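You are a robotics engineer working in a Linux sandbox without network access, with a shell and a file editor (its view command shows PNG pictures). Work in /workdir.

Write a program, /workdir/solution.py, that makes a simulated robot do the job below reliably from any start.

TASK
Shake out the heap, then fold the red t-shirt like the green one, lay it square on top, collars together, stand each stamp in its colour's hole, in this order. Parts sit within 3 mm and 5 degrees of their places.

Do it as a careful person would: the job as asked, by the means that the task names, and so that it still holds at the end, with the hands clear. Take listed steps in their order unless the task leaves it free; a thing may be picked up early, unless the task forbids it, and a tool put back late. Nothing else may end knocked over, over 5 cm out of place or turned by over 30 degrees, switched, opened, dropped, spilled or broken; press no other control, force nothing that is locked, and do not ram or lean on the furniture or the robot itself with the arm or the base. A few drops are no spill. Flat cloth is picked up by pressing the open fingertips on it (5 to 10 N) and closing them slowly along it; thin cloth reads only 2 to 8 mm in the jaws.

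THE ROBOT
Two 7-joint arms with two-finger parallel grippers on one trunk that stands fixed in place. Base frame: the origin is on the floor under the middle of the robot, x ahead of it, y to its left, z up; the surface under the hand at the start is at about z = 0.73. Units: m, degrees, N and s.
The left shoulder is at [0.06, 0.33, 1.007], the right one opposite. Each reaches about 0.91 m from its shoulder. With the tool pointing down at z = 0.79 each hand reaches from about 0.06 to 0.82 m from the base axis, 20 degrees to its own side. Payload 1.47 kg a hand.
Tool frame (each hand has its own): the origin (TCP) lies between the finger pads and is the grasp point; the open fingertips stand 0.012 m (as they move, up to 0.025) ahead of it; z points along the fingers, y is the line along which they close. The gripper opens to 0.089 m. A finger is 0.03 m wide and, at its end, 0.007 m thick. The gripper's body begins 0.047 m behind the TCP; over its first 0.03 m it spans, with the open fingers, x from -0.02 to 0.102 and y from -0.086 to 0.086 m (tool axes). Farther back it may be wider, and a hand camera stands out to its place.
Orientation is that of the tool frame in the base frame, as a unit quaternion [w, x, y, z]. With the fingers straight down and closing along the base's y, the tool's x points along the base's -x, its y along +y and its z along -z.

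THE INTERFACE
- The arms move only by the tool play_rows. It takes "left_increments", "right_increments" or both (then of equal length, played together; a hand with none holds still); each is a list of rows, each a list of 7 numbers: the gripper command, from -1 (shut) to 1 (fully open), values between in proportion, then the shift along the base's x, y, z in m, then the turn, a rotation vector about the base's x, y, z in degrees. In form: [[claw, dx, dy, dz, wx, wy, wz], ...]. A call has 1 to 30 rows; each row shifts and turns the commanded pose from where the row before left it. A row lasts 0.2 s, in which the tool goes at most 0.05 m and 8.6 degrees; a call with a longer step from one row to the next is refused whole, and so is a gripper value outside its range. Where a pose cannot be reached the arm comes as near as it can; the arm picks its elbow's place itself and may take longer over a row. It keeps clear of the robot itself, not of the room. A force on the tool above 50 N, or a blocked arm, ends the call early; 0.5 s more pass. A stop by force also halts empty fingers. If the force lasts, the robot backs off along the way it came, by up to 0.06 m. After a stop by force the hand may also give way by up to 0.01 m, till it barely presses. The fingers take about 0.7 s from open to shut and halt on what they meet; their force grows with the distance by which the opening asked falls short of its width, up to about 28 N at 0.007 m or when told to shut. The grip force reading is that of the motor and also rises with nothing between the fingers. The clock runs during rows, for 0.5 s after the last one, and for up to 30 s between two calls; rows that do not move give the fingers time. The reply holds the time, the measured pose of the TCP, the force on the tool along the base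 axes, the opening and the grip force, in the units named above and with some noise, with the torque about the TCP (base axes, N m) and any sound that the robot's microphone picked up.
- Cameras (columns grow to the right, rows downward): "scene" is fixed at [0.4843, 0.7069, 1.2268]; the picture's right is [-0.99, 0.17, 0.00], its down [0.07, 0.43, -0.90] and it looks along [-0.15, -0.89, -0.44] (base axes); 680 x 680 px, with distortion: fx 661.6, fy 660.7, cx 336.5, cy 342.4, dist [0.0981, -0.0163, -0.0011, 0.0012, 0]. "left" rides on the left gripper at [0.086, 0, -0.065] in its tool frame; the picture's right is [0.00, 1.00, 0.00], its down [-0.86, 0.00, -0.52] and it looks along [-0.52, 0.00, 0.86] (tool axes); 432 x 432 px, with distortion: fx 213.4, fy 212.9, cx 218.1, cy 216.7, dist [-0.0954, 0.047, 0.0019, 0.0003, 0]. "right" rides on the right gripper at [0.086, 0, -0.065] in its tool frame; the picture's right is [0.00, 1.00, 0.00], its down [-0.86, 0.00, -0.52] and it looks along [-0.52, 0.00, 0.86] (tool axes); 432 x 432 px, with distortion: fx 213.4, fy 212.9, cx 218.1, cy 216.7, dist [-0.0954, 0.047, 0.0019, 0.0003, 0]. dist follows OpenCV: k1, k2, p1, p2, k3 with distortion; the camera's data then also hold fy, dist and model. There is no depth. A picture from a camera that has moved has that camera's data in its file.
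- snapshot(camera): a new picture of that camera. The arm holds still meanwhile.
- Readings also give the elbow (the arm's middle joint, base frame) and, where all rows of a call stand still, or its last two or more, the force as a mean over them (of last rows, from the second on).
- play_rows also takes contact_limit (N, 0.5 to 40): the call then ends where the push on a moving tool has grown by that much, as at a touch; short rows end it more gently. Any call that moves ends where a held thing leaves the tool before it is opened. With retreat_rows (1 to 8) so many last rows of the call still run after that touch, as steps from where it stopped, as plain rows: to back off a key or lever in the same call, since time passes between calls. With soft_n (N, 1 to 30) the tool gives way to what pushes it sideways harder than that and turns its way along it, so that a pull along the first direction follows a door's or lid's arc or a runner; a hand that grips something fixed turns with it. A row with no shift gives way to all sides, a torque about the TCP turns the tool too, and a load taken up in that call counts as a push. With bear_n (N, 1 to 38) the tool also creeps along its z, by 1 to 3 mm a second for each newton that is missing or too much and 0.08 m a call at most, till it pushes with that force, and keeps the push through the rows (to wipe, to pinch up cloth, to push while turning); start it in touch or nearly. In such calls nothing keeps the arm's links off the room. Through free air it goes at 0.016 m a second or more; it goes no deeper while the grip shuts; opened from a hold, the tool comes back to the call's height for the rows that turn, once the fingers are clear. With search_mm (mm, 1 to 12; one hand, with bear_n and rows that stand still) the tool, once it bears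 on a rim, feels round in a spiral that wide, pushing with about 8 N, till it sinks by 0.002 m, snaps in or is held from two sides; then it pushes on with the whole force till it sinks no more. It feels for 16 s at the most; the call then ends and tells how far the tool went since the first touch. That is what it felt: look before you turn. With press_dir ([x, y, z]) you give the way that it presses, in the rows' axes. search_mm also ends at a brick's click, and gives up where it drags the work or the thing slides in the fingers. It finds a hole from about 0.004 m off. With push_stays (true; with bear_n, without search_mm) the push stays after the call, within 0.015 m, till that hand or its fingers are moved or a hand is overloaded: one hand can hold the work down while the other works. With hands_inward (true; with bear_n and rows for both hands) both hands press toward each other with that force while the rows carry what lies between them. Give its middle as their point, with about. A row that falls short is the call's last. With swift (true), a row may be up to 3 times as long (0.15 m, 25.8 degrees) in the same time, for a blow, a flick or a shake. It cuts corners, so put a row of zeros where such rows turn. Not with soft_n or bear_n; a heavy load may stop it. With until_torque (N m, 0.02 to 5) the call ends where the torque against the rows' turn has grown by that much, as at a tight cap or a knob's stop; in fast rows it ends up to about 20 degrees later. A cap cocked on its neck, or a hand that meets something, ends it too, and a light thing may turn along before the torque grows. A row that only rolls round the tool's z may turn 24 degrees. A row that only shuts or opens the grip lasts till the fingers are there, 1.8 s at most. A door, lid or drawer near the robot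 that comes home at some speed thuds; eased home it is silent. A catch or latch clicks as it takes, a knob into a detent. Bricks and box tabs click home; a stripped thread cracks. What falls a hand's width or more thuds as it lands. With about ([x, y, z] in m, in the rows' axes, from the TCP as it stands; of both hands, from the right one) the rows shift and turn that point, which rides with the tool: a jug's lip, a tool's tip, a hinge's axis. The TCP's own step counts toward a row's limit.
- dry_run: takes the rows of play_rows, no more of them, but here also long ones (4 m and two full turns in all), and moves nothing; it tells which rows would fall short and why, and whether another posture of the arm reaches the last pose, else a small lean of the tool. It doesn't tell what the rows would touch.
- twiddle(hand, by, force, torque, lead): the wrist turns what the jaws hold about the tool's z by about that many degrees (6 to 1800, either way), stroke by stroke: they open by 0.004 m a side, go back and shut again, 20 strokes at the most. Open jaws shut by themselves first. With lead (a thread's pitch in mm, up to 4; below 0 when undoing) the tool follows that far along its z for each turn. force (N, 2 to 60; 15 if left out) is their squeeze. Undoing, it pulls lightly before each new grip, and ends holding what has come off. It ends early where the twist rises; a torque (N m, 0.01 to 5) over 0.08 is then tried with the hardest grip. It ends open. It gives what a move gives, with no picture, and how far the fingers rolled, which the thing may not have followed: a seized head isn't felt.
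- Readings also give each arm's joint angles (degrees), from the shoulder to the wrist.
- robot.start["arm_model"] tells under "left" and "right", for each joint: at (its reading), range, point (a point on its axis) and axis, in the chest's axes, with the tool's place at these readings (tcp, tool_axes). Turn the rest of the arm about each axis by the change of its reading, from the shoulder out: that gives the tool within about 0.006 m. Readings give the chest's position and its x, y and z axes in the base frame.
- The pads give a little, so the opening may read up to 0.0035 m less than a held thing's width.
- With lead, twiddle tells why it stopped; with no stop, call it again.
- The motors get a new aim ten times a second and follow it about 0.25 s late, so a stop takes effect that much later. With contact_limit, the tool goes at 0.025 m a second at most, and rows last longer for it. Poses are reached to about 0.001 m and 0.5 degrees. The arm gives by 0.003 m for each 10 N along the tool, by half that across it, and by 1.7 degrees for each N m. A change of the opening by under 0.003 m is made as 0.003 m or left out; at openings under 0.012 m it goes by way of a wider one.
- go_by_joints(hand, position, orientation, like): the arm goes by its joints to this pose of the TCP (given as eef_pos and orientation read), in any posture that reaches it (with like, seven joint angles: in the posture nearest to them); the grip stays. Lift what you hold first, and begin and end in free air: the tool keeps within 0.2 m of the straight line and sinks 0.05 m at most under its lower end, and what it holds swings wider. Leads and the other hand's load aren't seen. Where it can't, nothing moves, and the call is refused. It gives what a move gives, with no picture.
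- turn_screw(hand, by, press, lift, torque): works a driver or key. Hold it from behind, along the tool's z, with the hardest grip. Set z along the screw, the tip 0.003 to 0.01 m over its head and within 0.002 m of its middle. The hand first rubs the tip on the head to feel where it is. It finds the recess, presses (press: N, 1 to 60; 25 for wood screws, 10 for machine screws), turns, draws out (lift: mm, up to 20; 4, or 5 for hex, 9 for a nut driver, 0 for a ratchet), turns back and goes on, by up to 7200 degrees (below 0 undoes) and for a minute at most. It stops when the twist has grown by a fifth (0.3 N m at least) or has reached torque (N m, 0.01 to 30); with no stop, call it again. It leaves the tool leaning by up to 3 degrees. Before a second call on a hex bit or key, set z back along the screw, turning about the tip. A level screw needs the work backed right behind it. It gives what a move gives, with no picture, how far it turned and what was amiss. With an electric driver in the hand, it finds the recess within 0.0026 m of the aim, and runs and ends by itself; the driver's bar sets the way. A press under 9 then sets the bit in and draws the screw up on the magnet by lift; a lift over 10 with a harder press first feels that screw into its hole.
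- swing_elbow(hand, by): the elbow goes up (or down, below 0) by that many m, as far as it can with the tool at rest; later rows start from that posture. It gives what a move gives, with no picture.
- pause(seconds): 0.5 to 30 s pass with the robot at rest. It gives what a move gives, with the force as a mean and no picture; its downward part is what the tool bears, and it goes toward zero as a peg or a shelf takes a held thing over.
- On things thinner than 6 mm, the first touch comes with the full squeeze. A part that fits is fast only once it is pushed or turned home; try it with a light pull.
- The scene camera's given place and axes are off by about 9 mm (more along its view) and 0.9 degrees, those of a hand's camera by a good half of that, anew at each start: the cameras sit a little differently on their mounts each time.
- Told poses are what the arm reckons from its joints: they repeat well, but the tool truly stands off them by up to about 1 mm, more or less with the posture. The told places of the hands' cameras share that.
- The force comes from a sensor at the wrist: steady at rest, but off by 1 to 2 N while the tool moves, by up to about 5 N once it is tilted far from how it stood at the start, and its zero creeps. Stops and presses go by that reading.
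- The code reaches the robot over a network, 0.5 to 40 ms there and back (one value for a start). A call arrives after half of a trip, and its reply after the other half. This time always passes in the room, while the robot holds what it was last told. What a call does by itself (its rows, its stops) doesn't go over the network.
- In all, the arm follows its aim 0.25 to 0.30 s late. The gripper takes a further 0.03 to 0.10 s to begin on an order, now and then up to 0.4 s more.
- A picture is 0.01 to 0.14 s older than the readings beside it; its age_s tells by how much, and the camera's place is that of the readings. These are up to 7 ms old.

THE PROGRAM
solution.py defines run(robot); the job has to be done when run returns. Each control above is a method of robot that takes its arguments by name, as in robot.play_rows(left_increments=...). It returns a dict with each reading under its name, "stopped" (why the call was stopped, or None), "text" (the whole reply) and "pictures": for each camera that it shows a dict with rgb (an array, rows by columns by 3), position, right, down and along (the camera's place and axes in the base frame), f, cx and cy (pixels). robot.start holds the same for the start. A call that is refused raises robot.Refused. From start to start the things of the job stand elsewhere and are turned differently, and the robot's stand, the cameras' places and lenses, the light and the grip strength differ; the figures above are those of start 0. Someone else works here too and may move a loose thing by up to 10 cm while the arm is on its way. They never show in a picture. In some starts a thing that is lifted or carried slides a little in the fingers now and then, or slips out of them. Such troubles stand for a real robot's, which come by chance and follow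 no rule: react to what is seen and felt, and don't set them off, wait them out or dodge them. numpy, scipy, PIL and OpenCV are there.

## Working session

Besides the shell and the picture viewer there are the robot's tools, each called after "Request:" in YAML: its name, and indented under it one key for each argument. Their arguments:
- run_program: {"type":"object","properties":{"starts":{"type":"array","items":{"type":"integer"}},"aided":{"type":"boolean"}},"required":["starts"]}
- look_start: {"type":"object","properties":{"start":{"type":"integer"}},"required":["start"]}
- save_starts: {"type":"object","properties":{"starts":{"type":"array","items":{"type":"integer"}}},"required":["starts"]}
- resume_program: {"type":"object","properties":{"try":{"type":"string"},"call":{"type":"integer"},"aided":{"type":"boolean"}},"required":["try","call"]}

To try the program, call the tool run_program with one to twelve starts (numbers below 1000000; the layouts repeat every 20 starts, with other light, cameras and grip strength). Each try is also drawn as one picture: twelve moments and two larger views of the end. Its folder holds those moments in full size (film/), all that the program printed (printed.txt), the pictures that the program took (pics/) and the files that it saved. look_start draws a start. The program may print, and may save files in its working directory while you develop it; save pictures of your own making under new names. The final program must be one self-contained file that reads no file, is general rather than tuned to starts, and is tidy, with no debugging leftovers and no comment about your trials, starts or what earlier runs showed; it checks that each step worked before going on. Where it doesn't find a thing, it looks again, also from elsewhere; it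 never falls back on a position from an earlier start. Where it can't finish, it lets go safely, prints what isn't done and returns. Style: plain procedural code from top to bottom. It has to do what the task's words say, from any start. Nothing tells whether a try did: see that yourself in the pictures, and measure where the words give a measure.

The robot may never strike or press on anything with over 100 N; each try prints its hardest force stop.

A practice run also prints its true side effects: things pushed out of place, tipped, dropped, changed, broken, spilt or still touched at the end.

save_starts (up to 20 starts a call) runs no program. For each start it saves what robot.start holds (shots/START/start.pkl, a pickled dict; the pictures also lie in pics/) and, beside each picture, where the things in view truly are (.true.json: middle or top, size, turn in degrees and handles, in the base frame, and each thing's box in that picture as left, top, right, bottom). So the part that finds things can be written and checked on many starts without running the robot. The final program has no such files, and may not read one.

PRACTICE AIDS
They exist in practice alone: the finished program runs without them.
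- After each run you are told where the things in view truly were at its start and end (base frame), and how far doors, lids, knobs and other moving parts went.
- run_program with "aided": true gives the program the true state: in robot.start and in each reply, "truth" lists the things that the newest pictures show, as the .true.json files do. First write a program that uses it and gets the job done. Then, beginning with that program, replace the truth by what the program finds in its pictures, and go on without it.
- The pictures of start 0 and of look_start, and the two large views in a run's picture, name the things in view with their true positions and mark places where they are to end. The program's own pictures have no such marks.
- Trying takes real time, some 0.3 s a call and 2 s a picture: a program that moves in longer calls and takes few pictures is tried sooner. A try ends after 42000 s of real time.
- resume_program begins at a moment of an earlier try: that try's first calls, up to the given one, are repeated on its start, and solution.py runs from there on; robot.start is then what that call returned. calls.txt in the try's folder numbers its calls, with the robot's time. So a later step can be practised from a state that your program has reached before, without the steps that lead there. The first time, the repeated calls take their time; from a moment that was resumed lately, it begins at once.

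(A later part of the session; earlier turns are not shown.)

```bash
cd /workdir; cat src/a_head* src/b_motion* src/c_see*
```

```text
"""Shake out a t-shirt, fold it, lay it on the folded one and stand the stamps in their holes.

A hand's state is (x, y, z, yaw, lean x, lean y, opening): the hand's camera looks toward
`yaw`, the fingers close across that direction and point `lean` degrees off straight down.
"""
import time
from itertools import zip_longest

import cv2
import numpy as np
from scipy.ndimage import map_coordinates
from scipy.optimize import least_squares, linear_sum_assignment
from scipy.spatial.distance import cdist
from scipy.spatial.transform import Rotation

HANDS = ('left', 'right')
DOWN = np.diag([-1.0, 1.0, -1.0])
TABLE = 0.73
WIDE = 0.0888
HOME = {'left': (0.44, 0.40, 1.10), 'right': (0.52, -0.27, 1.12)}
CAMERA = np.array([0.086, 0, -0.065])

STRIP_Z = TABLE + 0.024
RING_RADIUS = 0.020
RING_PITCH = 0.0462
STAMP_RADIUS = 0.011
STAMP_HEIGHT = 0.056

# Shares of red, green and blue under white light: the six colours, the tray's card and the table.
COLOURS = ('red', 'orange', 'yellow', 'green', 'blue', 'purple')
TINTS = np.array([(0.572, 0.209, 0.219), (0.551, 0.302, 0.147), (0.475, 0.401, 0.124), (0.270, 0.417, 0.313),
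                  (0.261, 0.303, 0.436), (0.333, 0.233, 0.434), (0.447, 0.345, 0.208)])
WOOD = np.array([0.383, 0.338, 0.279])

state = {}


def unit(v):
    return np.asarray(v, float) / max(np.linalg.norm(v), 1e-9)


def length(v):
    return np.linalg.norm(v, axis=-1)


def angle(v):
    return float(np.degrees(np.arctan2(v[1], v[0])))


def heading(degrees):
    return np.stack([np.cos(np.radians(degrees)), np.sin(np.radians(degrees))], -1)


def wrap(degrees):
    return (degrees + 180) % 360 - 180


# ---------------------------------------------------------------- moving

def at(xy=None, z=None, yaw=None, lean=None, width=None):
    """A hand's state; what is left out stays as it was."""
    s = np.full(7, np.nan)
    for place, value in ((slice(0, 2), xy), (2, z), (3, yaw), (slice(4, 6), lean), (6, width)):
        if value is not None:
            s[place] = value
    return s


def filled(first, *changes):
    """The states that follow from a first one by a series of changes."""
    states = [first]
    for change in changes:
        states.append(np.where(np.isnan(change), states[-1], change))
    return np.array(states)


def frame(s):
    lean = Rotation.from_rotvec(s[..., [5, 4, 4]] * [1, -1, 0], degrees=True)
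    return (lean * Rotation.from_rotvec(s[..., 3:4] * [0, 0, 1], degrees=True)).as_matrix() @ DOWN


def reading(hand, name):
    return np.array(state['reply'][hand + '_' + name], float)


def tool_axes(hand):
    return Rotation.from_quat(np.roll(reading(hand, 'orientation'), -1)).as_matrix()


def measured(hand, near):
    """The state that the hand reads, with the opening and the nearest yaw of `near`."""
    axes = tool_axes(hand)
    lean = unit(axes[:2, 2]) * np.degrees(np.arccos(np.clip(-axes[2, 2], -1, 1)))
    level = Rotation.from_rotvec([-lean[1], lean[0], 0], degrees=True).apply(axes[:, 0])
    return np.array([*reading(hand, 'eef_pos'), near[3] + wrap(angle(-level) - near[3]), *lean, near[6]])


def call(name, **arguments):
    state['reply'] = getattr(state['robot'], name)(**arguments)
    return state['reply']


def go(*legs, **options):
    """Moves along straight legs, each {hand: state}; tells whether the end was reached.

    A leg may also give its least number of `rows`, or the longest `step` of a row.
    """
    hands = [h for h in HANDS if any(h in leg for leg in legs)]
    track = {h: [state['aim'][h]] for h in hands}
    for leg in legs:
        ends = {h: filled(track[h][-1], leg.get(h, at())) for h in hands}
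        step = leg.get('step', 0.048)
        need = max(max(length((b - a)[:3]) / step, length((b - a)[3:6]) / (160 * max(step, 0.048))) for a, b in ends.values())
        rows = max(leg.get('rows', 1), int(np.ceil(need)))
        for h, (a, b) in ends.items():
            track[h] += list(np.linspace(a, b, rows + 1)[1:])
    for first in range(0, len(track[hands[0]]) - 1, 30):
        part = {h: np.array(track[h][first:first + 31]) for h in hands}
        rows = {}
        for h, s in part.items():
            turns = Rotation.from_matrix(frame(s[1:]) @ frame(s[:-1]).transpose(0, 2, 1)).as_rotvec(degrees=True)
            rows[h + '_increments'] = np.c_[np.clip(2 * s[1:, 6] / WIDE - 1, -1, 1), np.diff(s[:, :3], axis=0), turns].tolist()
        reply = call('play_rows', **rows, **options)
        short = bool(reply['stopped']) or 'out of reach' in reply['text']
        for h, s in part.items():
            nearest = s[np.argmin(length(s[:, :3] - reading(h, 'eef_pos')))]
            state['aim'][h] = measured(h, nearest) if short else s[-1]
        if short:
            return False
    return True


def shoulder(hand):
    return np.array(state['model'][hand]['point'][0]) + state['chest']


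def reach_lean(hand, xy, z):
    """The least lean, away from the shoulder or toward it, at which the arm reaches a place with ease."""
    away = np.asarray(xy) - shoulder(hand)[:2]
    leans = np.arange(-30.0, 65.0)
    cos, sin = heading(leans).T
    out = length(away) - 0.076 * cos - 0.247 * sin
    wrist = np.hypot(out, z - shoulder(hand)[2] + 0.247 * cos - 0.076 * sin)
    return unit(away) * leans[np.argmin(np.maximum(wrist - 0.61, 0) + np.maximum(0.16 - out, 0) + 1e-5 * np.abs(leans))]


# ---------------------------------------------------------------- choosing postures

TOOL_BALLS = np.array([[0, 0, -0.25], [0, 0, -0.17], [0, 0, -0.10], [0, 0.045, -0.06], [0, -0.045, -0.06], [0.088, 0, -0.078],
                       [-0.036, 0, -0.085], [0, 0, 0]])
BALL_RADII = np.array([0.08, 0.065, 0.06, 0.08, 0.06, 0.05, 0.05, 0.045, 0.045, 0.042, 0.03, 0.03, 0.03, 0.028, 0.025])
ELBOW_TO_WALL = 0.14
ARM_TO_ARM = 0.01
SWIVELS = (0, 14, -14, 28, -28, 42, -42, 58, -58)
SWING = np.array([0.06, 0.15, 0.3, 0.5, 0.7, 0.85, 0.94, 1.0])
CLEAR_Z = TABLE + 0.14


def arm_pose(hand, joints):
    """For many sets of joint angles: the TCP, the tool's axes and each joint's point and axis."""
    model = state['model'][hand]
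    axes, origin = np.tile(np.eye(3), (len(joints), 1, 1)), np.tile(state['chest'], (len(joints), 1))
    points, directions = [], []
    for point, axis, change in zip(np.array(model['point']), np.array(model['axis']), (joints - model['at']).T):
        points.append(axes @ point + origin)
        directions.append(axes @ axis)
        axes = axes @ Rotation.from_rotvec(np.outer(change, axis), degrees=True).as_matrix()
        origin = points[-1] - axes @ point
    return axes @ model['tcp'] + origin, axes @ np.array(model['tool_axes']).T, np.stack(points, 1), np.stack(directions, 1)


def step_toward(hand, joints, states):
    """One least-norm step of the joints toward the states, as the robot's own solver takes it."""
    tcp, axes, points, directions = arm_pose(hand, joints)
    jacobian = np.concatenate([np.cross(directions, tcp[:, None] - points), directions], 2)
    error = np.c_[states[:, :3] - tcp, Rotation.from_matrix(frame(states) @ axes.transpose(0, 2, 1)).as_rotvec()]
    push = np.linalg.solve(jacobian.transpose(0, 2, 1) @ jacobian + 1e-4 * np.eye(6), error[..., None])
    return joints + np.clip(np.degrees(jacobian @ push)[..., 0], -30, 30)


def postures(hand, states, swivels):
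    """The joint angles that reach the states with the elbow swung aside by so many degrees."""
    signs = np.array([1, 1, 1] if hand == 'right' else [-1, 1, -1])
    bearings = np.array([angle(s[:2] - shoulder(hand)[:2]) for s in states])
    joints = np.tile([0.0, 10, 0, 105, 0, 85, 0], (len(states), 1))
    joints[:, 0], joints[:, 6] = signs[0] * bearings, signs[0] * wrap(bearings + 180 - states[:, 3])
    for _ in range(6):
        joints = step_toward(hand, joints * [1, 1, 0, 1, 1, 1, 1], states)
    line = arm_pose(hand, joints)[2][:, 5] - shoulder(hand)
    swing = Rotation.from_rotvec(line * (swivels / length(line))[:, None], degrees=True)
    upper = (swing * Rotation.from_euler('ZYZ', signs * joints[:, :3], degrees=True)).as_euler('ZYZ', degrees=True)
    upper = signs * wrap(np.where(np.abs(wrap(upper[:, :1] - bearings[:, None])) > 90, upper * (1, -1, 1) + (180, 0, 180), upper))
    for rounds in range(9):
        joints = step_toward(hand, np.c_[upper, joints[:, 3:]] if rounds < 5 else joints, states)
    return wrap(joints)


def arm_balls(hand, joints):
    """Balls that cover the arm, and the room (m) left to the wall, the table, the robot's own parts and the arm's limits."""
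    tcp, axes, points, directions = arm_pose(hand, joints)
    top, elbow, wrist = points[:, 1], points[:, 3], points[:, 5]
    links = np.stack([(top + elbow) / 2, elbow, elbow - 0.06 * directions[:, 3], (2 * elbow + wrist) / 3, (elbow + 2 * wrist) / 3,
                      wrist - 0.045 * directions[:, 5], wrist + 0.045 * directions[:, 5]], 1)
    balls = np.concatenate([links, tcp[:, None] + TOOL_BALLS @ axes.transpose(0, 2, 1)], 1)
    low, high = np.array(state['model'][hand]['range']).T
    return balls, np.min([(balls[..., 1] - BALL_RADII).min(1) - state['wall'],
                          (balls[..., 2] - BALL_RADII)[:, :-1].min(1) - TABLE,
                          (length(balls[..., :2]) - BALL_RADII).min(1),
                          (length(balls[:, 9:, :2] - shoulder(hand)[:2]) - BALL_RADII[9:]).min(1) - 0.06,
                          0.003 * (np.minimum(joints - low, high - joints).min(1) - 5),
                          0.643 - length(wrist - top)], 0)


def rehearse_swing(hand, start, end):
    """The balls along the joints' straight ways between postures, and the least room on each way."""
    start, end = np.broadcast_arrays(start, end)
    balls, room = arm_balls(hand, (start + (end - start) * SWING[:, None, None]).reshape(-1, 7))
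    balls, room = balls.reshape(len(SWING), len(start), -1, 3), room.reshape(len(SWING), -1)
    first, tips = arm_pose(hand, start)[0], balls[:, :, -1]
    astray = length(tips - first - (tips[-1] - first) * SWING[:, None, None])
    height = (balls[..., 2] - BALL_RADII).min(2) - TABLE - STAMP_HEIGHT
    sinking = np.minimum(first[:, 2], tips[-1, :, 2]) - tips[..., 2]
    return list(balls), np.min([room + 0.01 * (1 - SWING[:, None]), 0.2 - astray, height, 0.045 - sinking], (0, 1))


def home(hand):
    """The state and the posture in which a hand waits."""
    s = at(HOME[hand][:2], HOME[hand][2], 180, (0, 0), WIDE)
    return s, postures(hand, s[None], np.zeros(1))[0]


def clear_of_work(hand, s):
    """The state near `s` from which a hand can swing home."""
    return np.r_[s[0], np.clip(s[1], HOME[hand][1] - 0.68, HOME[hand][1] + 0.68), max(s[2], CLEAR_Z), s[3:]]


def rehearse(hand, ways):
    """Tries each way with the arm's model, from several postures, with the swings to it and home again.

    Gives for each trial: the way's number, the first posture, the balls along it and the least room.
    """
    number = np.repeat(np.arange(len(ways)), len(SWIVELS))
    states = np.array([[*way, clear_of_work(hand, way[-1])] for way in ways])[number]
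    first = joints = postures(hand, states[:, 0], np.tile(SWIVELS, len(ways)))
    coming, room = rehearse_swing(hand, reading(hand, 'joint angles'), first)
    track = []
    for a, b in zip(states.transpose(1, 0, 2), states.transpose(1, 0, 2)[1:]):
        steps = int(max(length((b - a)[:, :3]).max() / 0.1, length((b - a)[:, 3:6]).max() / 24)) + 1
        for quarter in np.array_split(np.linspace(a, b, 4 * steps + 1)[1:], 4):
            for between in quarter:
                before, joints = joints, step_toward(hand, joints, between)
                singular = np.hypot(np.sin(np.radians(joints[:, 1])), np.cos(np.radians(joints[:, 2])))
                room = np.min([room, 0.005 * (20 - np.abs(joints - before).max(1)), 0.15 * (singular - 0.2)], 0)
            balls, free = arm_balls(hand, joints)
            room = np.min([room, free, 0.5 * (balls[:, 1, 1] - state['wall'] - ELBOW_TO_WALL)], 0)
            track.append(balls)
    leaving, free = rehearse_swing(hand, joints, home(hand)[1])
    # The left arm comes first and leaves last.
    if hand == 'left':
        track = coming + coming[-1:] * len(SWING) + track + track[-1:] * len(SWING) + leaving
    else:
        track = coming[:1] * len(SWING) + coming + track + leaving + leaving[-1:] * len(SWING)
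    return number, first, np.stack(track, 1), np.minimum(room, free)


def best_plan(ways, costs=None):
    """Of each hand's possible ways (rows of states, all equally long) the roomiest set.

    Gives its room and {hand: (way, first posture)}; a hand without ways keeps still.
    """
    trials = {}
    for h in HANDS:
        if h in ways:
            number, first, balls, room = rehearse(h, ways[h])
            worth = np.minimum(room, 0.04) + 0.05 * room - 2e-5 * np.abs(first - reading(h, 'joint angles'))[:, :3].max(1)
            worth -= (np.asarray(costs[h])[number] if costs else 0) + (room < 0)
            ranks = np.argsort(np.argsort(-worth.reshape(-1, len(SWIVELS)), 1), 1).ravel()
            keep = np.argsort(0.01 * ranks - worth)[:70 if len(ways) == 2 else 300]
            trials[h] = number[keep], first[keep], balls[keep], room[keep], worth[keep]
        else:
            trials[h] = None, None, arm_balls(h, reading(h, 'joint angles')[None])[0][None], np.ones(1), np.zeros(1)
    left, right = trials['left'], trials['right']
    gaps = np.inf
    for a, b in zip_longest(left[2].swapaxes(0, 1), right[2].swapaxes(0, 1), fillvalue=min(left[2], right[2], key=np.size)[:, 0]):
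        gaps = np.minimum(gaps, cdist(a.reshape(-1, 3), b.reshape(-1, 3)))
    gaps = gaps.reshape(len(left[2]), len(BALL_RADII), len(right[2]), -1) - BALL_RADII - BALL_RADII[:, None, None]
    apart = gaps.min((1, 3)) - ARM_TO_ARM
    worth = left[4][:, None] + right[4] + np.minimum(apart, 0.04) + 0.05 * apart - (apart < 0)
    picks = dict(zip(HANDS, np.unravel_index(np.argmax(worth), worth.shape)))
    room = min(apart[picks['left'], picks['right']], *(trials[h][3][picks[h]] for h in HANDS))
    state['worth'] = worth.max()
    return room, {h: (np.array(ways[h][trials[h][0][picks[h]]]), trials[h][1][picks[h]]) for h in ways}


def swing(hand, s, joints):
    """Takes an arm by its joints to a state; tells whether it got there in the posture asked."""
    try:
        reply = call('go_by_joints', hand=hand, position=s[:3].tolist(), like=joints.tolist(),
                     orientation=np.roll(Rotation.from_matrix(frame(s)).as_quat(), 1).tolist())
    except state['robot'].Refused:
        return False
    s = np.r_[s[:6], state['aim'][hand][6]]
    state['aim'][hand] = measured(hand, s) if reply['stopped'] else s
    return not reply['stopped'] and length(reading(hand, 'elbow') - arm_pose(hand, joints[None])[2][0, 3]) < 0.03


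def begin_plan(plan):
    """Sets the fingers and swings the arms to the first states of their ways."""
    openings = {h: at(width=way[0, 6]) for h, (way, _) in plan.items() if abs(way[0, 6] - state['aim'][h][6]) > 0.003}
    if openings:
        go(openings)
    return all(swing(h, plan[h][0][0], plan[h][1]) for h in HANDS if h in plan)


def go_home(*hands):
    """Lifts the hands clear of the table and swings the arms home, the right one first."""
    clear = {h: clear_of_work(h, state['aim'][h]) for h in hands}
    if any(length(s - state['aim'][h]) > 0.005 for h, s in clear.items()):
        go({h: at(z=s[2]) for h, s in clear.items()}, clear)
    for hand in sorted(hands, reverse=True):
        for z in (TABLE + 0.22, TABLE + 0.3, HOME[hand][2]):
            if swing(hand, *home(hand)):
                break
            go({hand: at(z=z)})
# ---------------------------------------------------------------- seeing

def snapshot(hand):
    picture = dict(state['robot'].snapshot(camera=hand)['pictures'][hand])
    picture['told'] = np.array(picture['position']), np.array([picture['right'], picture['down'], picture['along']])
    picture['white'] = state['white'].get(hand)
    return corrected(picture, state['mount'][hand])


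def corrected(picture, mount):
    """The picture with its camera put right by a shift (m) and a turn (rad) in the camera's axes."""
    place, axes = picture['told']
    return dict(picture, place=place + mount[:3] @ axes, axes=Rotation.from_rotvec(mount[3:]).as_matrix() @ axes)


def project(picture, xy, z):
    """The pixels (column, row) at which places show; far off the picture where they can't."""
    xy = np.asarray(xy, float)
    seen = (np.concatenate([xy, np.broadcast_to(z, xy.shape[:-1])[..., None]], -1) - picture['place']) @ picture['axes'].T
    depth = np.maximum(seen[..., 2], 1e-3)
    x, y = seen[..., 0] / depth, seen[..., 1] / depth
    k1, k2, p1, p2, k3 = picture['dist']
    r2 = x * x + y * y
    gain = 1 + r2 * (k1 + r2 * (k2 + r2 * k3))
    u = picture['cx'] + picture['f'] * (x * gain + 2 * p1 * x * y + p2 * (r2 + 2 * x * x))
    v = picture['cy'] + picture['fy'] * (y * gain + p1 * (r2 + 2 * y * y) + 2 * p2 * x * y)
    return np.where((r2 < 3)[..., None], np.stack([u, v], -1), -1e4)


def unproject(picture, pixels, z):
    """The places at height z that pixels show."""
    lens = np.array([[picture['f'], 0, picture['cx']], [0, picture['fy'], picture['cy']], [0, 0, 1]])
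    flat = cv2.undistortPoints(np.asarray(pixels, float).reshape(-1, 1, 2), lens, np.array(picture['dist'], float))[:, 0]
    rays = np.c_[flat, np.ones(len(flat))] @ picture['axes']
    return picture['place'][:2] + rays[:, :2] * (z - picture['place'][2]) / rays[:, 2:]


def colours_at(picture, xy, z):
    """The colours that a picture shows at a two-dimensional array of places."""
    pixels = project(picture, xy, z).astype(np.float32)
    return cv2.remap(picture['rgb'].astype(np.float32), pixels[..., 0], pixels[..., 1], cv2.INTER_LINEAR)


def grid(low, high, step):
    return np.stack(np.meshgrid(np.arange(low[0], high[0], step), np.arange(low[1], high[1], step), indexing='ij'), -1)


def leanings(rgb, white):
    """How far each colour departs from the table's toward each of the tints."""
    balanced = np.asarray(rgb) / white + 0.01
    return (balanced / balanced.sum(-1, keepdims=True) - WOOD) @ (TINTS - WOOD).T / length(TINTS - WOOD)


def dye(picture, places, z, colour):
    """How strongly (0 to 1) a picture shows a colour at each of the places."""
    toward = leanings(colours_at(picture, places, z), picture['white'])
    own = toward[..., COLOURS.index(colour)]
    return np.clip(own / 0.1 - 0.5, 0, 1) * (own == toward.max(-1))


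def shows(picture, places, z, colour):
    return dye(picture, places, z, colour) > 0.55


def patches(mask):
    """The connected parts of a mask, the largest first."""
    count, labels, stats, _ = cv2.connectedComponentsWithStats(mask.astype(np.uint8))
    return [labels == 1 + k for k in np.argsort(-stats[1:, cv2.CC_STAT_AREA])[:12]]


def ring_scores(picture, around, span, step, blur):
    """For the places near a place: how much whiter it is just outside a ring about them than inside it."""
    reach = step * round(0.025 / step)
    off = (length(grid((-reach, -reach), (reach + step / 2,) * 2, step)) - RING_RADIUS) / blur
    edge = off * np.exp(-off ** 2 / 2) * (off < (reach - RING_RADIUS) / blur)
    edge /= np.where(edge > 0, edge[edge > 0].sum(), -edge[edge < 0].sum())
    places = grid(np.array(around) - span - reach, np.array(around) + span + reach, step)
    view = colours_at(picture, places, STRIP_Z)
    scores = cv2.filter2D(np.sqrt(view.min(-1) / max(np.percentile(view.min(-1), 98), 1)), -1, edge)
    scores[cv2.erode(view.max(-1), np.ones(edge.shape)) == 0] = 0
    inner = slice(len(edge) // 2, -(len(edge) // 2))
    return places[inner, inner], scores[inner, inner]


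def ring_near(picture, guess):
    """The middle of the coloured ring that lies on white near a place, or None."""
    places, scores = ring_scores(picture, guess, 0.012, 0.0004, 0.0012)
    weights = np.maximum(scores - 0.85 * scores.max(), 0) + 1e-12
    middle = np.average(places.reshape(-1, 2), 0, weights.ravel())
    rays = np.array([RING_RADIUS - 0.003, RING_RADIUS + 0.003])[:, None, None] * heading(np.arange(0, 360, 2))
    inside, outside = colours_at(picture, middle + rays, STRIP_Z).min(-1).reshape(2, 18, 10).mean(-1)
    return middle if np.sum(outside > 1.15 * inside + 1) >= 15 else None


def find_rings(picture, around, span):
    """The row of six rings near a place: {colour: middle} and the strip's white, or None."""
    step = 0.002
    places, scores = ring_scores(picture, around, span, step, 0.002)
    peaks = np.argwhere((scores == cv2.dilate(scores, np.ones((11, 11)))) & (scores > 0.05))
    best, row = 0.05, None
    for a in peaks:
        for b in peaks[np.abs(length(peaks - a) * step / (5 * RING_PITCH) - 1) < 0.09]:
            cells = np.linspace(a, b, 6)
            weakest = map_coordinates(scores, cells.T, order=1).min()
            if weakest > best:
                best, row = weakest, places[0, 0] + cells * step
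    if row is None or sum(ring_near(picture, middle) is not None for middle in row) < 4:
        return None
    between = (row[1:] + row[:-1])[:, None] / 2 + np.outer((-0.014, 0.014), heading(angle(row[-1] - row[0]) + 90))
    white = np.median(colours_at(picture, between, STRIP_Z), (0, 1))
    tints = np.median(colours_at(picture, row[:, None] + 0.016 * heading(np.arange(0, 360, 20)), STRIP_Z), 1)
    order = linear_sum_assignment(leanings(tints, white).T[:6], maximize=True)[1]
    return dict(zip(COLOURS, row[order])), white


def look(hand, target, z, distance, turn=0):
    """A picture of a place from above, past the fingers, or None.

    The hand is turned by `turn` from the arm's easiest yaw, as far as the arm allows.
    """
    away = unit(np.asarray(target) - shoulder(hand)[:2])
    sight = np.array([-np.sin(np.radians(15)), 0, np.cos(np.radians(15))])
    ways, costs = [], []
    for extra in (0, -20, 20, -45, 45):
        for lean in (0, -12, 12, 24, 36):
            yaw = angle(away) + 180 + turn + extra
            s = at((0, 0), 0, yaw, lean * away - 15 * heading(yaw), WIDE)
            s[:3] = np.r_[target, z] - frame(s) @ (distance * sight + CAMERA)
            ways.append(s[None])
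            costs.append(2e-4 * abs(extra) + 5e-4 * abs(lean))
    room, plan = best_plan({hand: ways}, {hand: costs})
    note('look', hand, target, room, plan[hand][0][0], plan[hand][1].round())
    if room < 0:
        return None
    picture = snapshot(hand) if begin_plan(plan) and go({hand: at(), 'rows': 2}) else None
    go_home(hand)
    return picture


def strip_middle():
    return np.mean(list(state['rings'].values()), 0)


def tray_pose():
    """The tray's middle, and the direction of its row of holes from purple to red."""
    row = angle(state['rings']['red'] - state['rings']['purple'])
    return np.r_[strip_middle() + 0.117 * heading(row - 90), row]


def find_tray():
    """Looks for the tray's row of rings, from one place after another."""
    targets = [(0.42, -0.22), (0.42, -0.05), (0.60, -0.22), (0.35, -0.30), (0.55, 0.10)]
    for target in ([strip_middle()] if 'rings' in state else []) + targets:
        picture = look('right', target, STRIP_Z, 0.42)
        found = picture and find_rings(picture, target, 0.35)
        if found:
            rings, state['white']['right'] = found
            for colour, guess in rings.items():
                middle = ring_near(picture, guess)
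                rings[colour] = guess if middle is None else middle
            state['rings'] = rings
            return dict(picture, white=found[1])
    return None


def beside_tray():
    """The middle of the table's part beyond the tray, where the stamps wait."""
    return strip_middle() + (0.24, -0.13)


def find_wall():
    """The y at which the table ends on the right."""
    picture = look('right', beside_tray(), TABLE, 0.42)
    if picture is None:
        return state['wall']
    places = grid(beside_tray() - (0.08, 0.45), beside_tray() + (0.08, 0), 0.002)
    view = colours_at(picture, places, TABLE) / picture['white']
    return places[0, np.argmax(np.mean(view[..., 0] > 1.18 * view[..., 2], 0) > 0.5), 1]


def calibrate(hand):
    """Finds how a hand's camera truly sits, from the rings as seen from several sides."""
    sightings = []
    for aside, distance, turn in ((0.02, 0.52, 0), (0, 0.25, -90), (0, 0.25, 90), (0.16, 0.36, -30), (-0.14, 0.36, -30)):
        picture = look(hand, strip_middle() + (0, aside), STRIP_Z, distance, turn if hand == 'right' else -turn)
        found = picture and find_rings(picture, strip_middle(), 0.25)
        if found:
            state['white'][hand] = found[1]
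            middles = [ring_near(picture, guess) for guess in found[0].values()]
            sightings += [(picture, k, project(picture, middle, STRIP_Z)) for k, middle in enumerate(middles) if middle is not None]
    if len(sightings) < 20:
        return False

    def errors(guess):
        off = [project(corrected(picture, guess[:6]), guess[6 + 2 * k:8 + 2 * k], STRIP_Z) - pixel for picture, k, pixel in sightings]
        return np.r_[np.ravel(off), 0.4 * guess[:6] / np.repeat([0.005, 0.008], 3)]

    fit = least_squares(errors, np.r_[state['mount'][hand], np.ravel(list(state['rings'].values()))], x_scale=0.001)
    note('calibrate', hand, len(sightings), fit.x[:6], np.std(fit.fun), fit.x[6:8], fit.x[-2:])
    if np.std(fit.fun) > 0.8:
        return False
    state['mount'][hand] = fit.x[:6]
    state['rings'] = dict(zip(COLOURS, fit.x[6:].reshape(6, 2)))
    return True
```

```bash
cd /workdir; cat src/d_shirt*
```

```text
# ---------------------------------------------------------------- seeing the shirt

# Half of the spread shirt's outline: across from its middle line, and up from its hem.
HEM, ARMPIT, CUFF_LOW, CUFF, SHOULDER, NECK = np.array([(0.16, 0), (0.158, 0.25), (0.189, 0.241), (0.243, 0.327), (0.135, 0.396), (0.052, 0.438)])
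HALF = np.array([(0, 0), HEM, ARMPIT, CUFF_LOW, CUFF, SHOULDER, NECK, (0.03, 0.427), (0, 0.423)])
OUTLINE = np.r_[HALF, HALF[-2:0:-1] * (-1, 1)]
CORNER = np.array([(0.04, 0), HEM, (0.159, 0.15)])
COLLAR = np.r_[[(0.12, 0.404)], OUTLINE[6:11], [(-0.12, 0.404)]]
CHEST, THROAT, SLEEVE = np.array([(0, 0.22), HALF[-1], (0.19, 0.361)])
CELL = 0.002


def placed(pose, points):
    """Where points of a pattern lie at a pose: (x, y, the direction of the pattern's second axis)."""
    pose, points = np.asarray(pose), np.asarray(points)
    return pose[..., :2] + points[..., :1] * heading(pose[..., 2] - 90) + points[..., 1:] * heading(pose[..., 2])


def local(pose, places):
    """The reverse of `placed`."""
    pose = np.asarray(pose)
    off = places - pose[..., :2]
    return np.stack([(off * heading(pose[..., 2] - 90)).sum(-1), (off * heading(pose[..., 2])).sum(-1)], -1)


def along(corners, step=0.006):
    """Points along a line through some corners."""
    return np.concatenate([np.linspace(a, b, int(length(b - a) / step) + 2)[:-1] for a, b in zip(corners, corners[1:])])


def rim_of(mask):
    """The contour of a mask's largest patch, or None."""
    closed = cv2.morphologyEx(np.uint8(mask), cv2.MORPH_CLOSE, cv2.getStructuringElement(cv2.MORPH_ELLIPSE, (5, 5)))
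    return max(cv2.findContours(closed, cv2.RETR_EXTERNAL, cv2.CHAIN_APPROX_NONE)[0], key=cv2.contourArea, default=None)


def garment(picture, around, z, tint):
    """The largest patch of a tint in a picture: the places of its cloth, its rim and its print; or None."""
    places = grid(np.array(around) - 0.45, np.array(around) + 0.45, CELL)
    view, tinted = colours_at(picture, places, z) / picture['white'], dye(picture, places, z, tint) > 0.3
    depth = np.abs(view[..., 0] - view[..., 1])
    dyed = np.uint8(tinted & (depth > 0.3 * depth[tinted].sum() / max(tinted.sum(), 1)))
    rim = rim_of(dyed)
    if rim is None or cv2.contourArea(rim) * CELL ** 2 < 0.005:
        return None
    inner = cv2.erode(cv2.fillPoly(np.zeros_like(dyed), [cv2.convexHull(rim)], 1), np.ones((3, 3)))
    white = (view[..., 0] < 1.18 * view[..., 2]) & (view.min(-1) > 0.45) & (inner > dyed)
    rim = rim_of(dyed | white)
    cloth = cv2.fillPoly(np.zeros_like(dyed), [rim], 1) > 0
    return {'cloth': places[cloth], 'rim': places[rim[:, 0, 1], rim[:, 0, 0]], 'print': places[white & cloth]}


def work_pose():
    """The free part of the table; the hands work side by side along its second axis."""
    return np.array([0.495, max(strip_middle()[1] + 0.36, 0.23), 70])


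def see_shirt():
    """The red shirt as it lies on the table, seen from right above it; or None."""
    for shift in ((0, 0), (0, 0.25), (0, -0.25), (0.2, 0), (-0.2, 0)):
        target = state.get('shirt place', work_pose()[:2]) + shift
        for _ in range(3):
            picture = look('left' if target[1] > strip_middle()[1] + 0.05 else 'right', target, TABLE, 0.58)
            shirt = picture and garment(picture, target, TABLE + 0.004, 'red')
            if not shirt:
                break
            middle = (shirt['rim'].min(0) + shirt['rim'].max(0)) / 2
            if length(middle - target) < 0.05:
                return shirt
            target = state['shirt place'] = middle
        if shirt:
            return shirt
    return None


def box_of(seen, toward):
    """The pose of a garment's bounding box, with its second axis nearest to a direction, and its size."""
    turn = cv2.minAreaRect(seen['rim'].astype(np.float32))[2]
    turn += 90 * round(wrap(toward - turn) / 90)
    across, up = local((*seen['cloth'].mean(0), turn), seen['cloth']).T
    body = np.abs(up) < 0.33 * np.ptp(up)
    turn -= np.degrees(np.polyfit(up[body], across[body], 1)[0])
    rim = local((0, 0, turn), seen['rim'])
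    return np.r_[placed((0, 0, turn), (rim.min(0) + rim.max(0)) / 2), turn], np.ptp(rim, axis=0)


def collar_in(picture, pose, z):
    """The middle of a folded shirt's neck opening, found by the light band between its two dark seams."""
    step, low = 0.001, np.array([-0.13, 0.0])
    view = np.log(5 + colours_at(picture, placed(pose, grid(low, (0.13, 0.15), step)), z).max(-1))
    relief = np.clip(cv2.GaussianBlur(view, (0, 0), 1.5) - cv2.GaussianBlur(view, (0, 0), 6), -0.03, 0.03)
    middles, arc = grid((-0.06, 0.07), (0.06, 0.125), 0.002).reshape(-1, 1, 2), heading(np.arange(195, 346, 3))
    scores = [sum(weight * map_coordinates(relief, (middles + arc * np.add((half, depth), out) - low).T / step, order=1).mean(0)
                  for out, weight in ((-0.0065, -1), (0, 2), (0.0065, -1)))
              for half in (0.042, 0.046, 0.05) for depth in (0.04, 0.048, 0.056)]
    return placed(pose, middles[np.argmax(np.max(scores, 0)), 0])


def see_pile(tint):
    """The folded shirt that lies uppermost in the tray, with its pose (toward its collar) and its size; or None."""
    for shift in ((0, -0.14), (0.06, -0.10), (-0.06, -0.10)):
        target, z = strip_middle() + shift, TABLE + (0.042 if tint == 'red' else 0.015)
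        picture = look('right', target, STRIP_Z, 0.40)
        seen = picture and garment(picture, target, z, tint)
        if seen and len(seen['print']) > 200:
            seen['pose'], seen['size'] = box_of(seen, angle(seen['cloth'].mean(0) - np.median(seen['print'], 0)))
            seen['collar'] = collar_in(picture, seen['pose'], z)
            return seen
    return None


def edges(shirt, pose, ups):
    """How far a shirt reaches to either side of a pose's second axis, at some places along it."""
    rim = local(pose, shirt['rim'])
    return np.array([[(side * rim[np.abs(rim[:, 1] - up) < 0.004, 0]).max(initial=0) for up in ups] for side in (1, -1)])


def nudged(pose, pivot, span, step, turns):
    """Poses near a pose: a point of the pattern is shifted, and the pattern turned about it."""
    shifts = grid((-span, -span), (span + 1e-6, span + 1e-6), step).reshape(-1, 2)
    poses = np.array([(*(placed(pose, pivot) + shift), pose[2] + turn) for shift in shifts for turn in turns])
    return np.c_[placed(poses, -pivot), poses[:, 2]]


def distance_to(outline):
    """A function that tells how far places lie outside an outline (below 0: inside it)."""
    low = outline.min(0) - 0.1
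    inside = np.zeros(grid(low, outline.max(0) + 0.1, CELL).shape[:2], np.uint8)
    cv2.fillPoly(inside, [np.round((outline - low) / CELL)[:, ::-1].astype(np.int32)], 1)
    off = CELL * (cv2.distanceTransform(1 - inside, cv2.DIST_L2, 5) - cv2.distanceTransform(inside, cv2.DIST_L2, 5) + inside)
    return lambda places: map_coordinates(off, np.moveaxis((places - low) / CELL, -1, 0), order=0, mode='nearest')


def fit_pattern(shirt):
    """The pose at which the spread shirt's outline best follows the rim."""
    outside = distance_to(OUTLINE)

    def scores(poses, blur):
        gaps = outside(local(poses[:, None], shirt['rim'][::5]))
        return (np.exp(-(gaps / blur) ** 2) - np.clip(gaps / 0.03, 0, 1)).sum(1)

    poses = nudged(np.r_[shirt['cloth'].mean(0) - CHEST, 90], CHEST, 0.08, 0.01, range(0, 360, 4))
    poses = np.concatenate([nudged(pose, CHEST, 0.008, 0.002, range(-3, 4)) for pose in poses[np.argsort(-scores(poses, 0.012))[:12]]])
    return poses[np.argmax(scores(poses, 0.006))]


def fit_part(shirt, pose, corners):
    """Fits a stretch of the outline to the rim near where it should be; gives its pose and its misfit."""
    points, outside = along(np.array(corners)), distance_to(shirt['rim'])
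    for span, step, turns in ((0.04, 0.004, range(-18, 19, 3)), (0.003, 0.001, range(-2, 3))):
        poses = nudged(pose, points.mean(0), span, step, turns)
        misfits = np.sqrt(np.mean(outside(placed(poses[:, None], points)) ** 2, 1))
        pose = poses[np.argmin(misfits)]
    return pose, misfits.min()


def align(shirt, pose):
    """The pose that the collar and the first side's hem corner give, and the misfit of these two parts there."""
    corner, throat = placed(fit_part(shirt, pose, CORNER)[0], HEM), placed(fit_part(shirt, pose, COLLAR[:-1])[0], THROAT)
    turn = angle(throat - corner) - np.degrees(np.arcsin(HEM[0] / length(throat - corner)))
    pose = np.r_[placed((*corner, turn), -HEM), turn]
    return pose, np.sqrt(np.mean(distance_to(shirt['rim'])(placed(pose, np.r_[along(CORNER), along(COLLAR[:-1])])) ** 2))


def survey(shirt):
    """Adds to a seen shirt its pose and area, and those of its hem corners and collar that lie clean."""
    pose, area = fit_pattern(shirt), len(shirt['cloth']) * CELL ** 2
    fits = {side: fit_part(shirt, pose, CORNER * (side, 1)) for side in (1, -1)}
    collar, collar_misfit = fit_part(shirt, pose, COLLAR)
    hems = {side: placed(fit, HEM * (side, 1)) for side, (fit, misfit) in fits.items() if misfit < (0.007 if area > 0.11 else 0.0045) and area > 0.07}
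    shirt.update(area=area, hems=hems, collar=collar if collar_misfit < 0.007 and area > 0.07 else None)
    shirt['pose'], shirt['misfit'] = align(shirt, pose)
    return shirt
```

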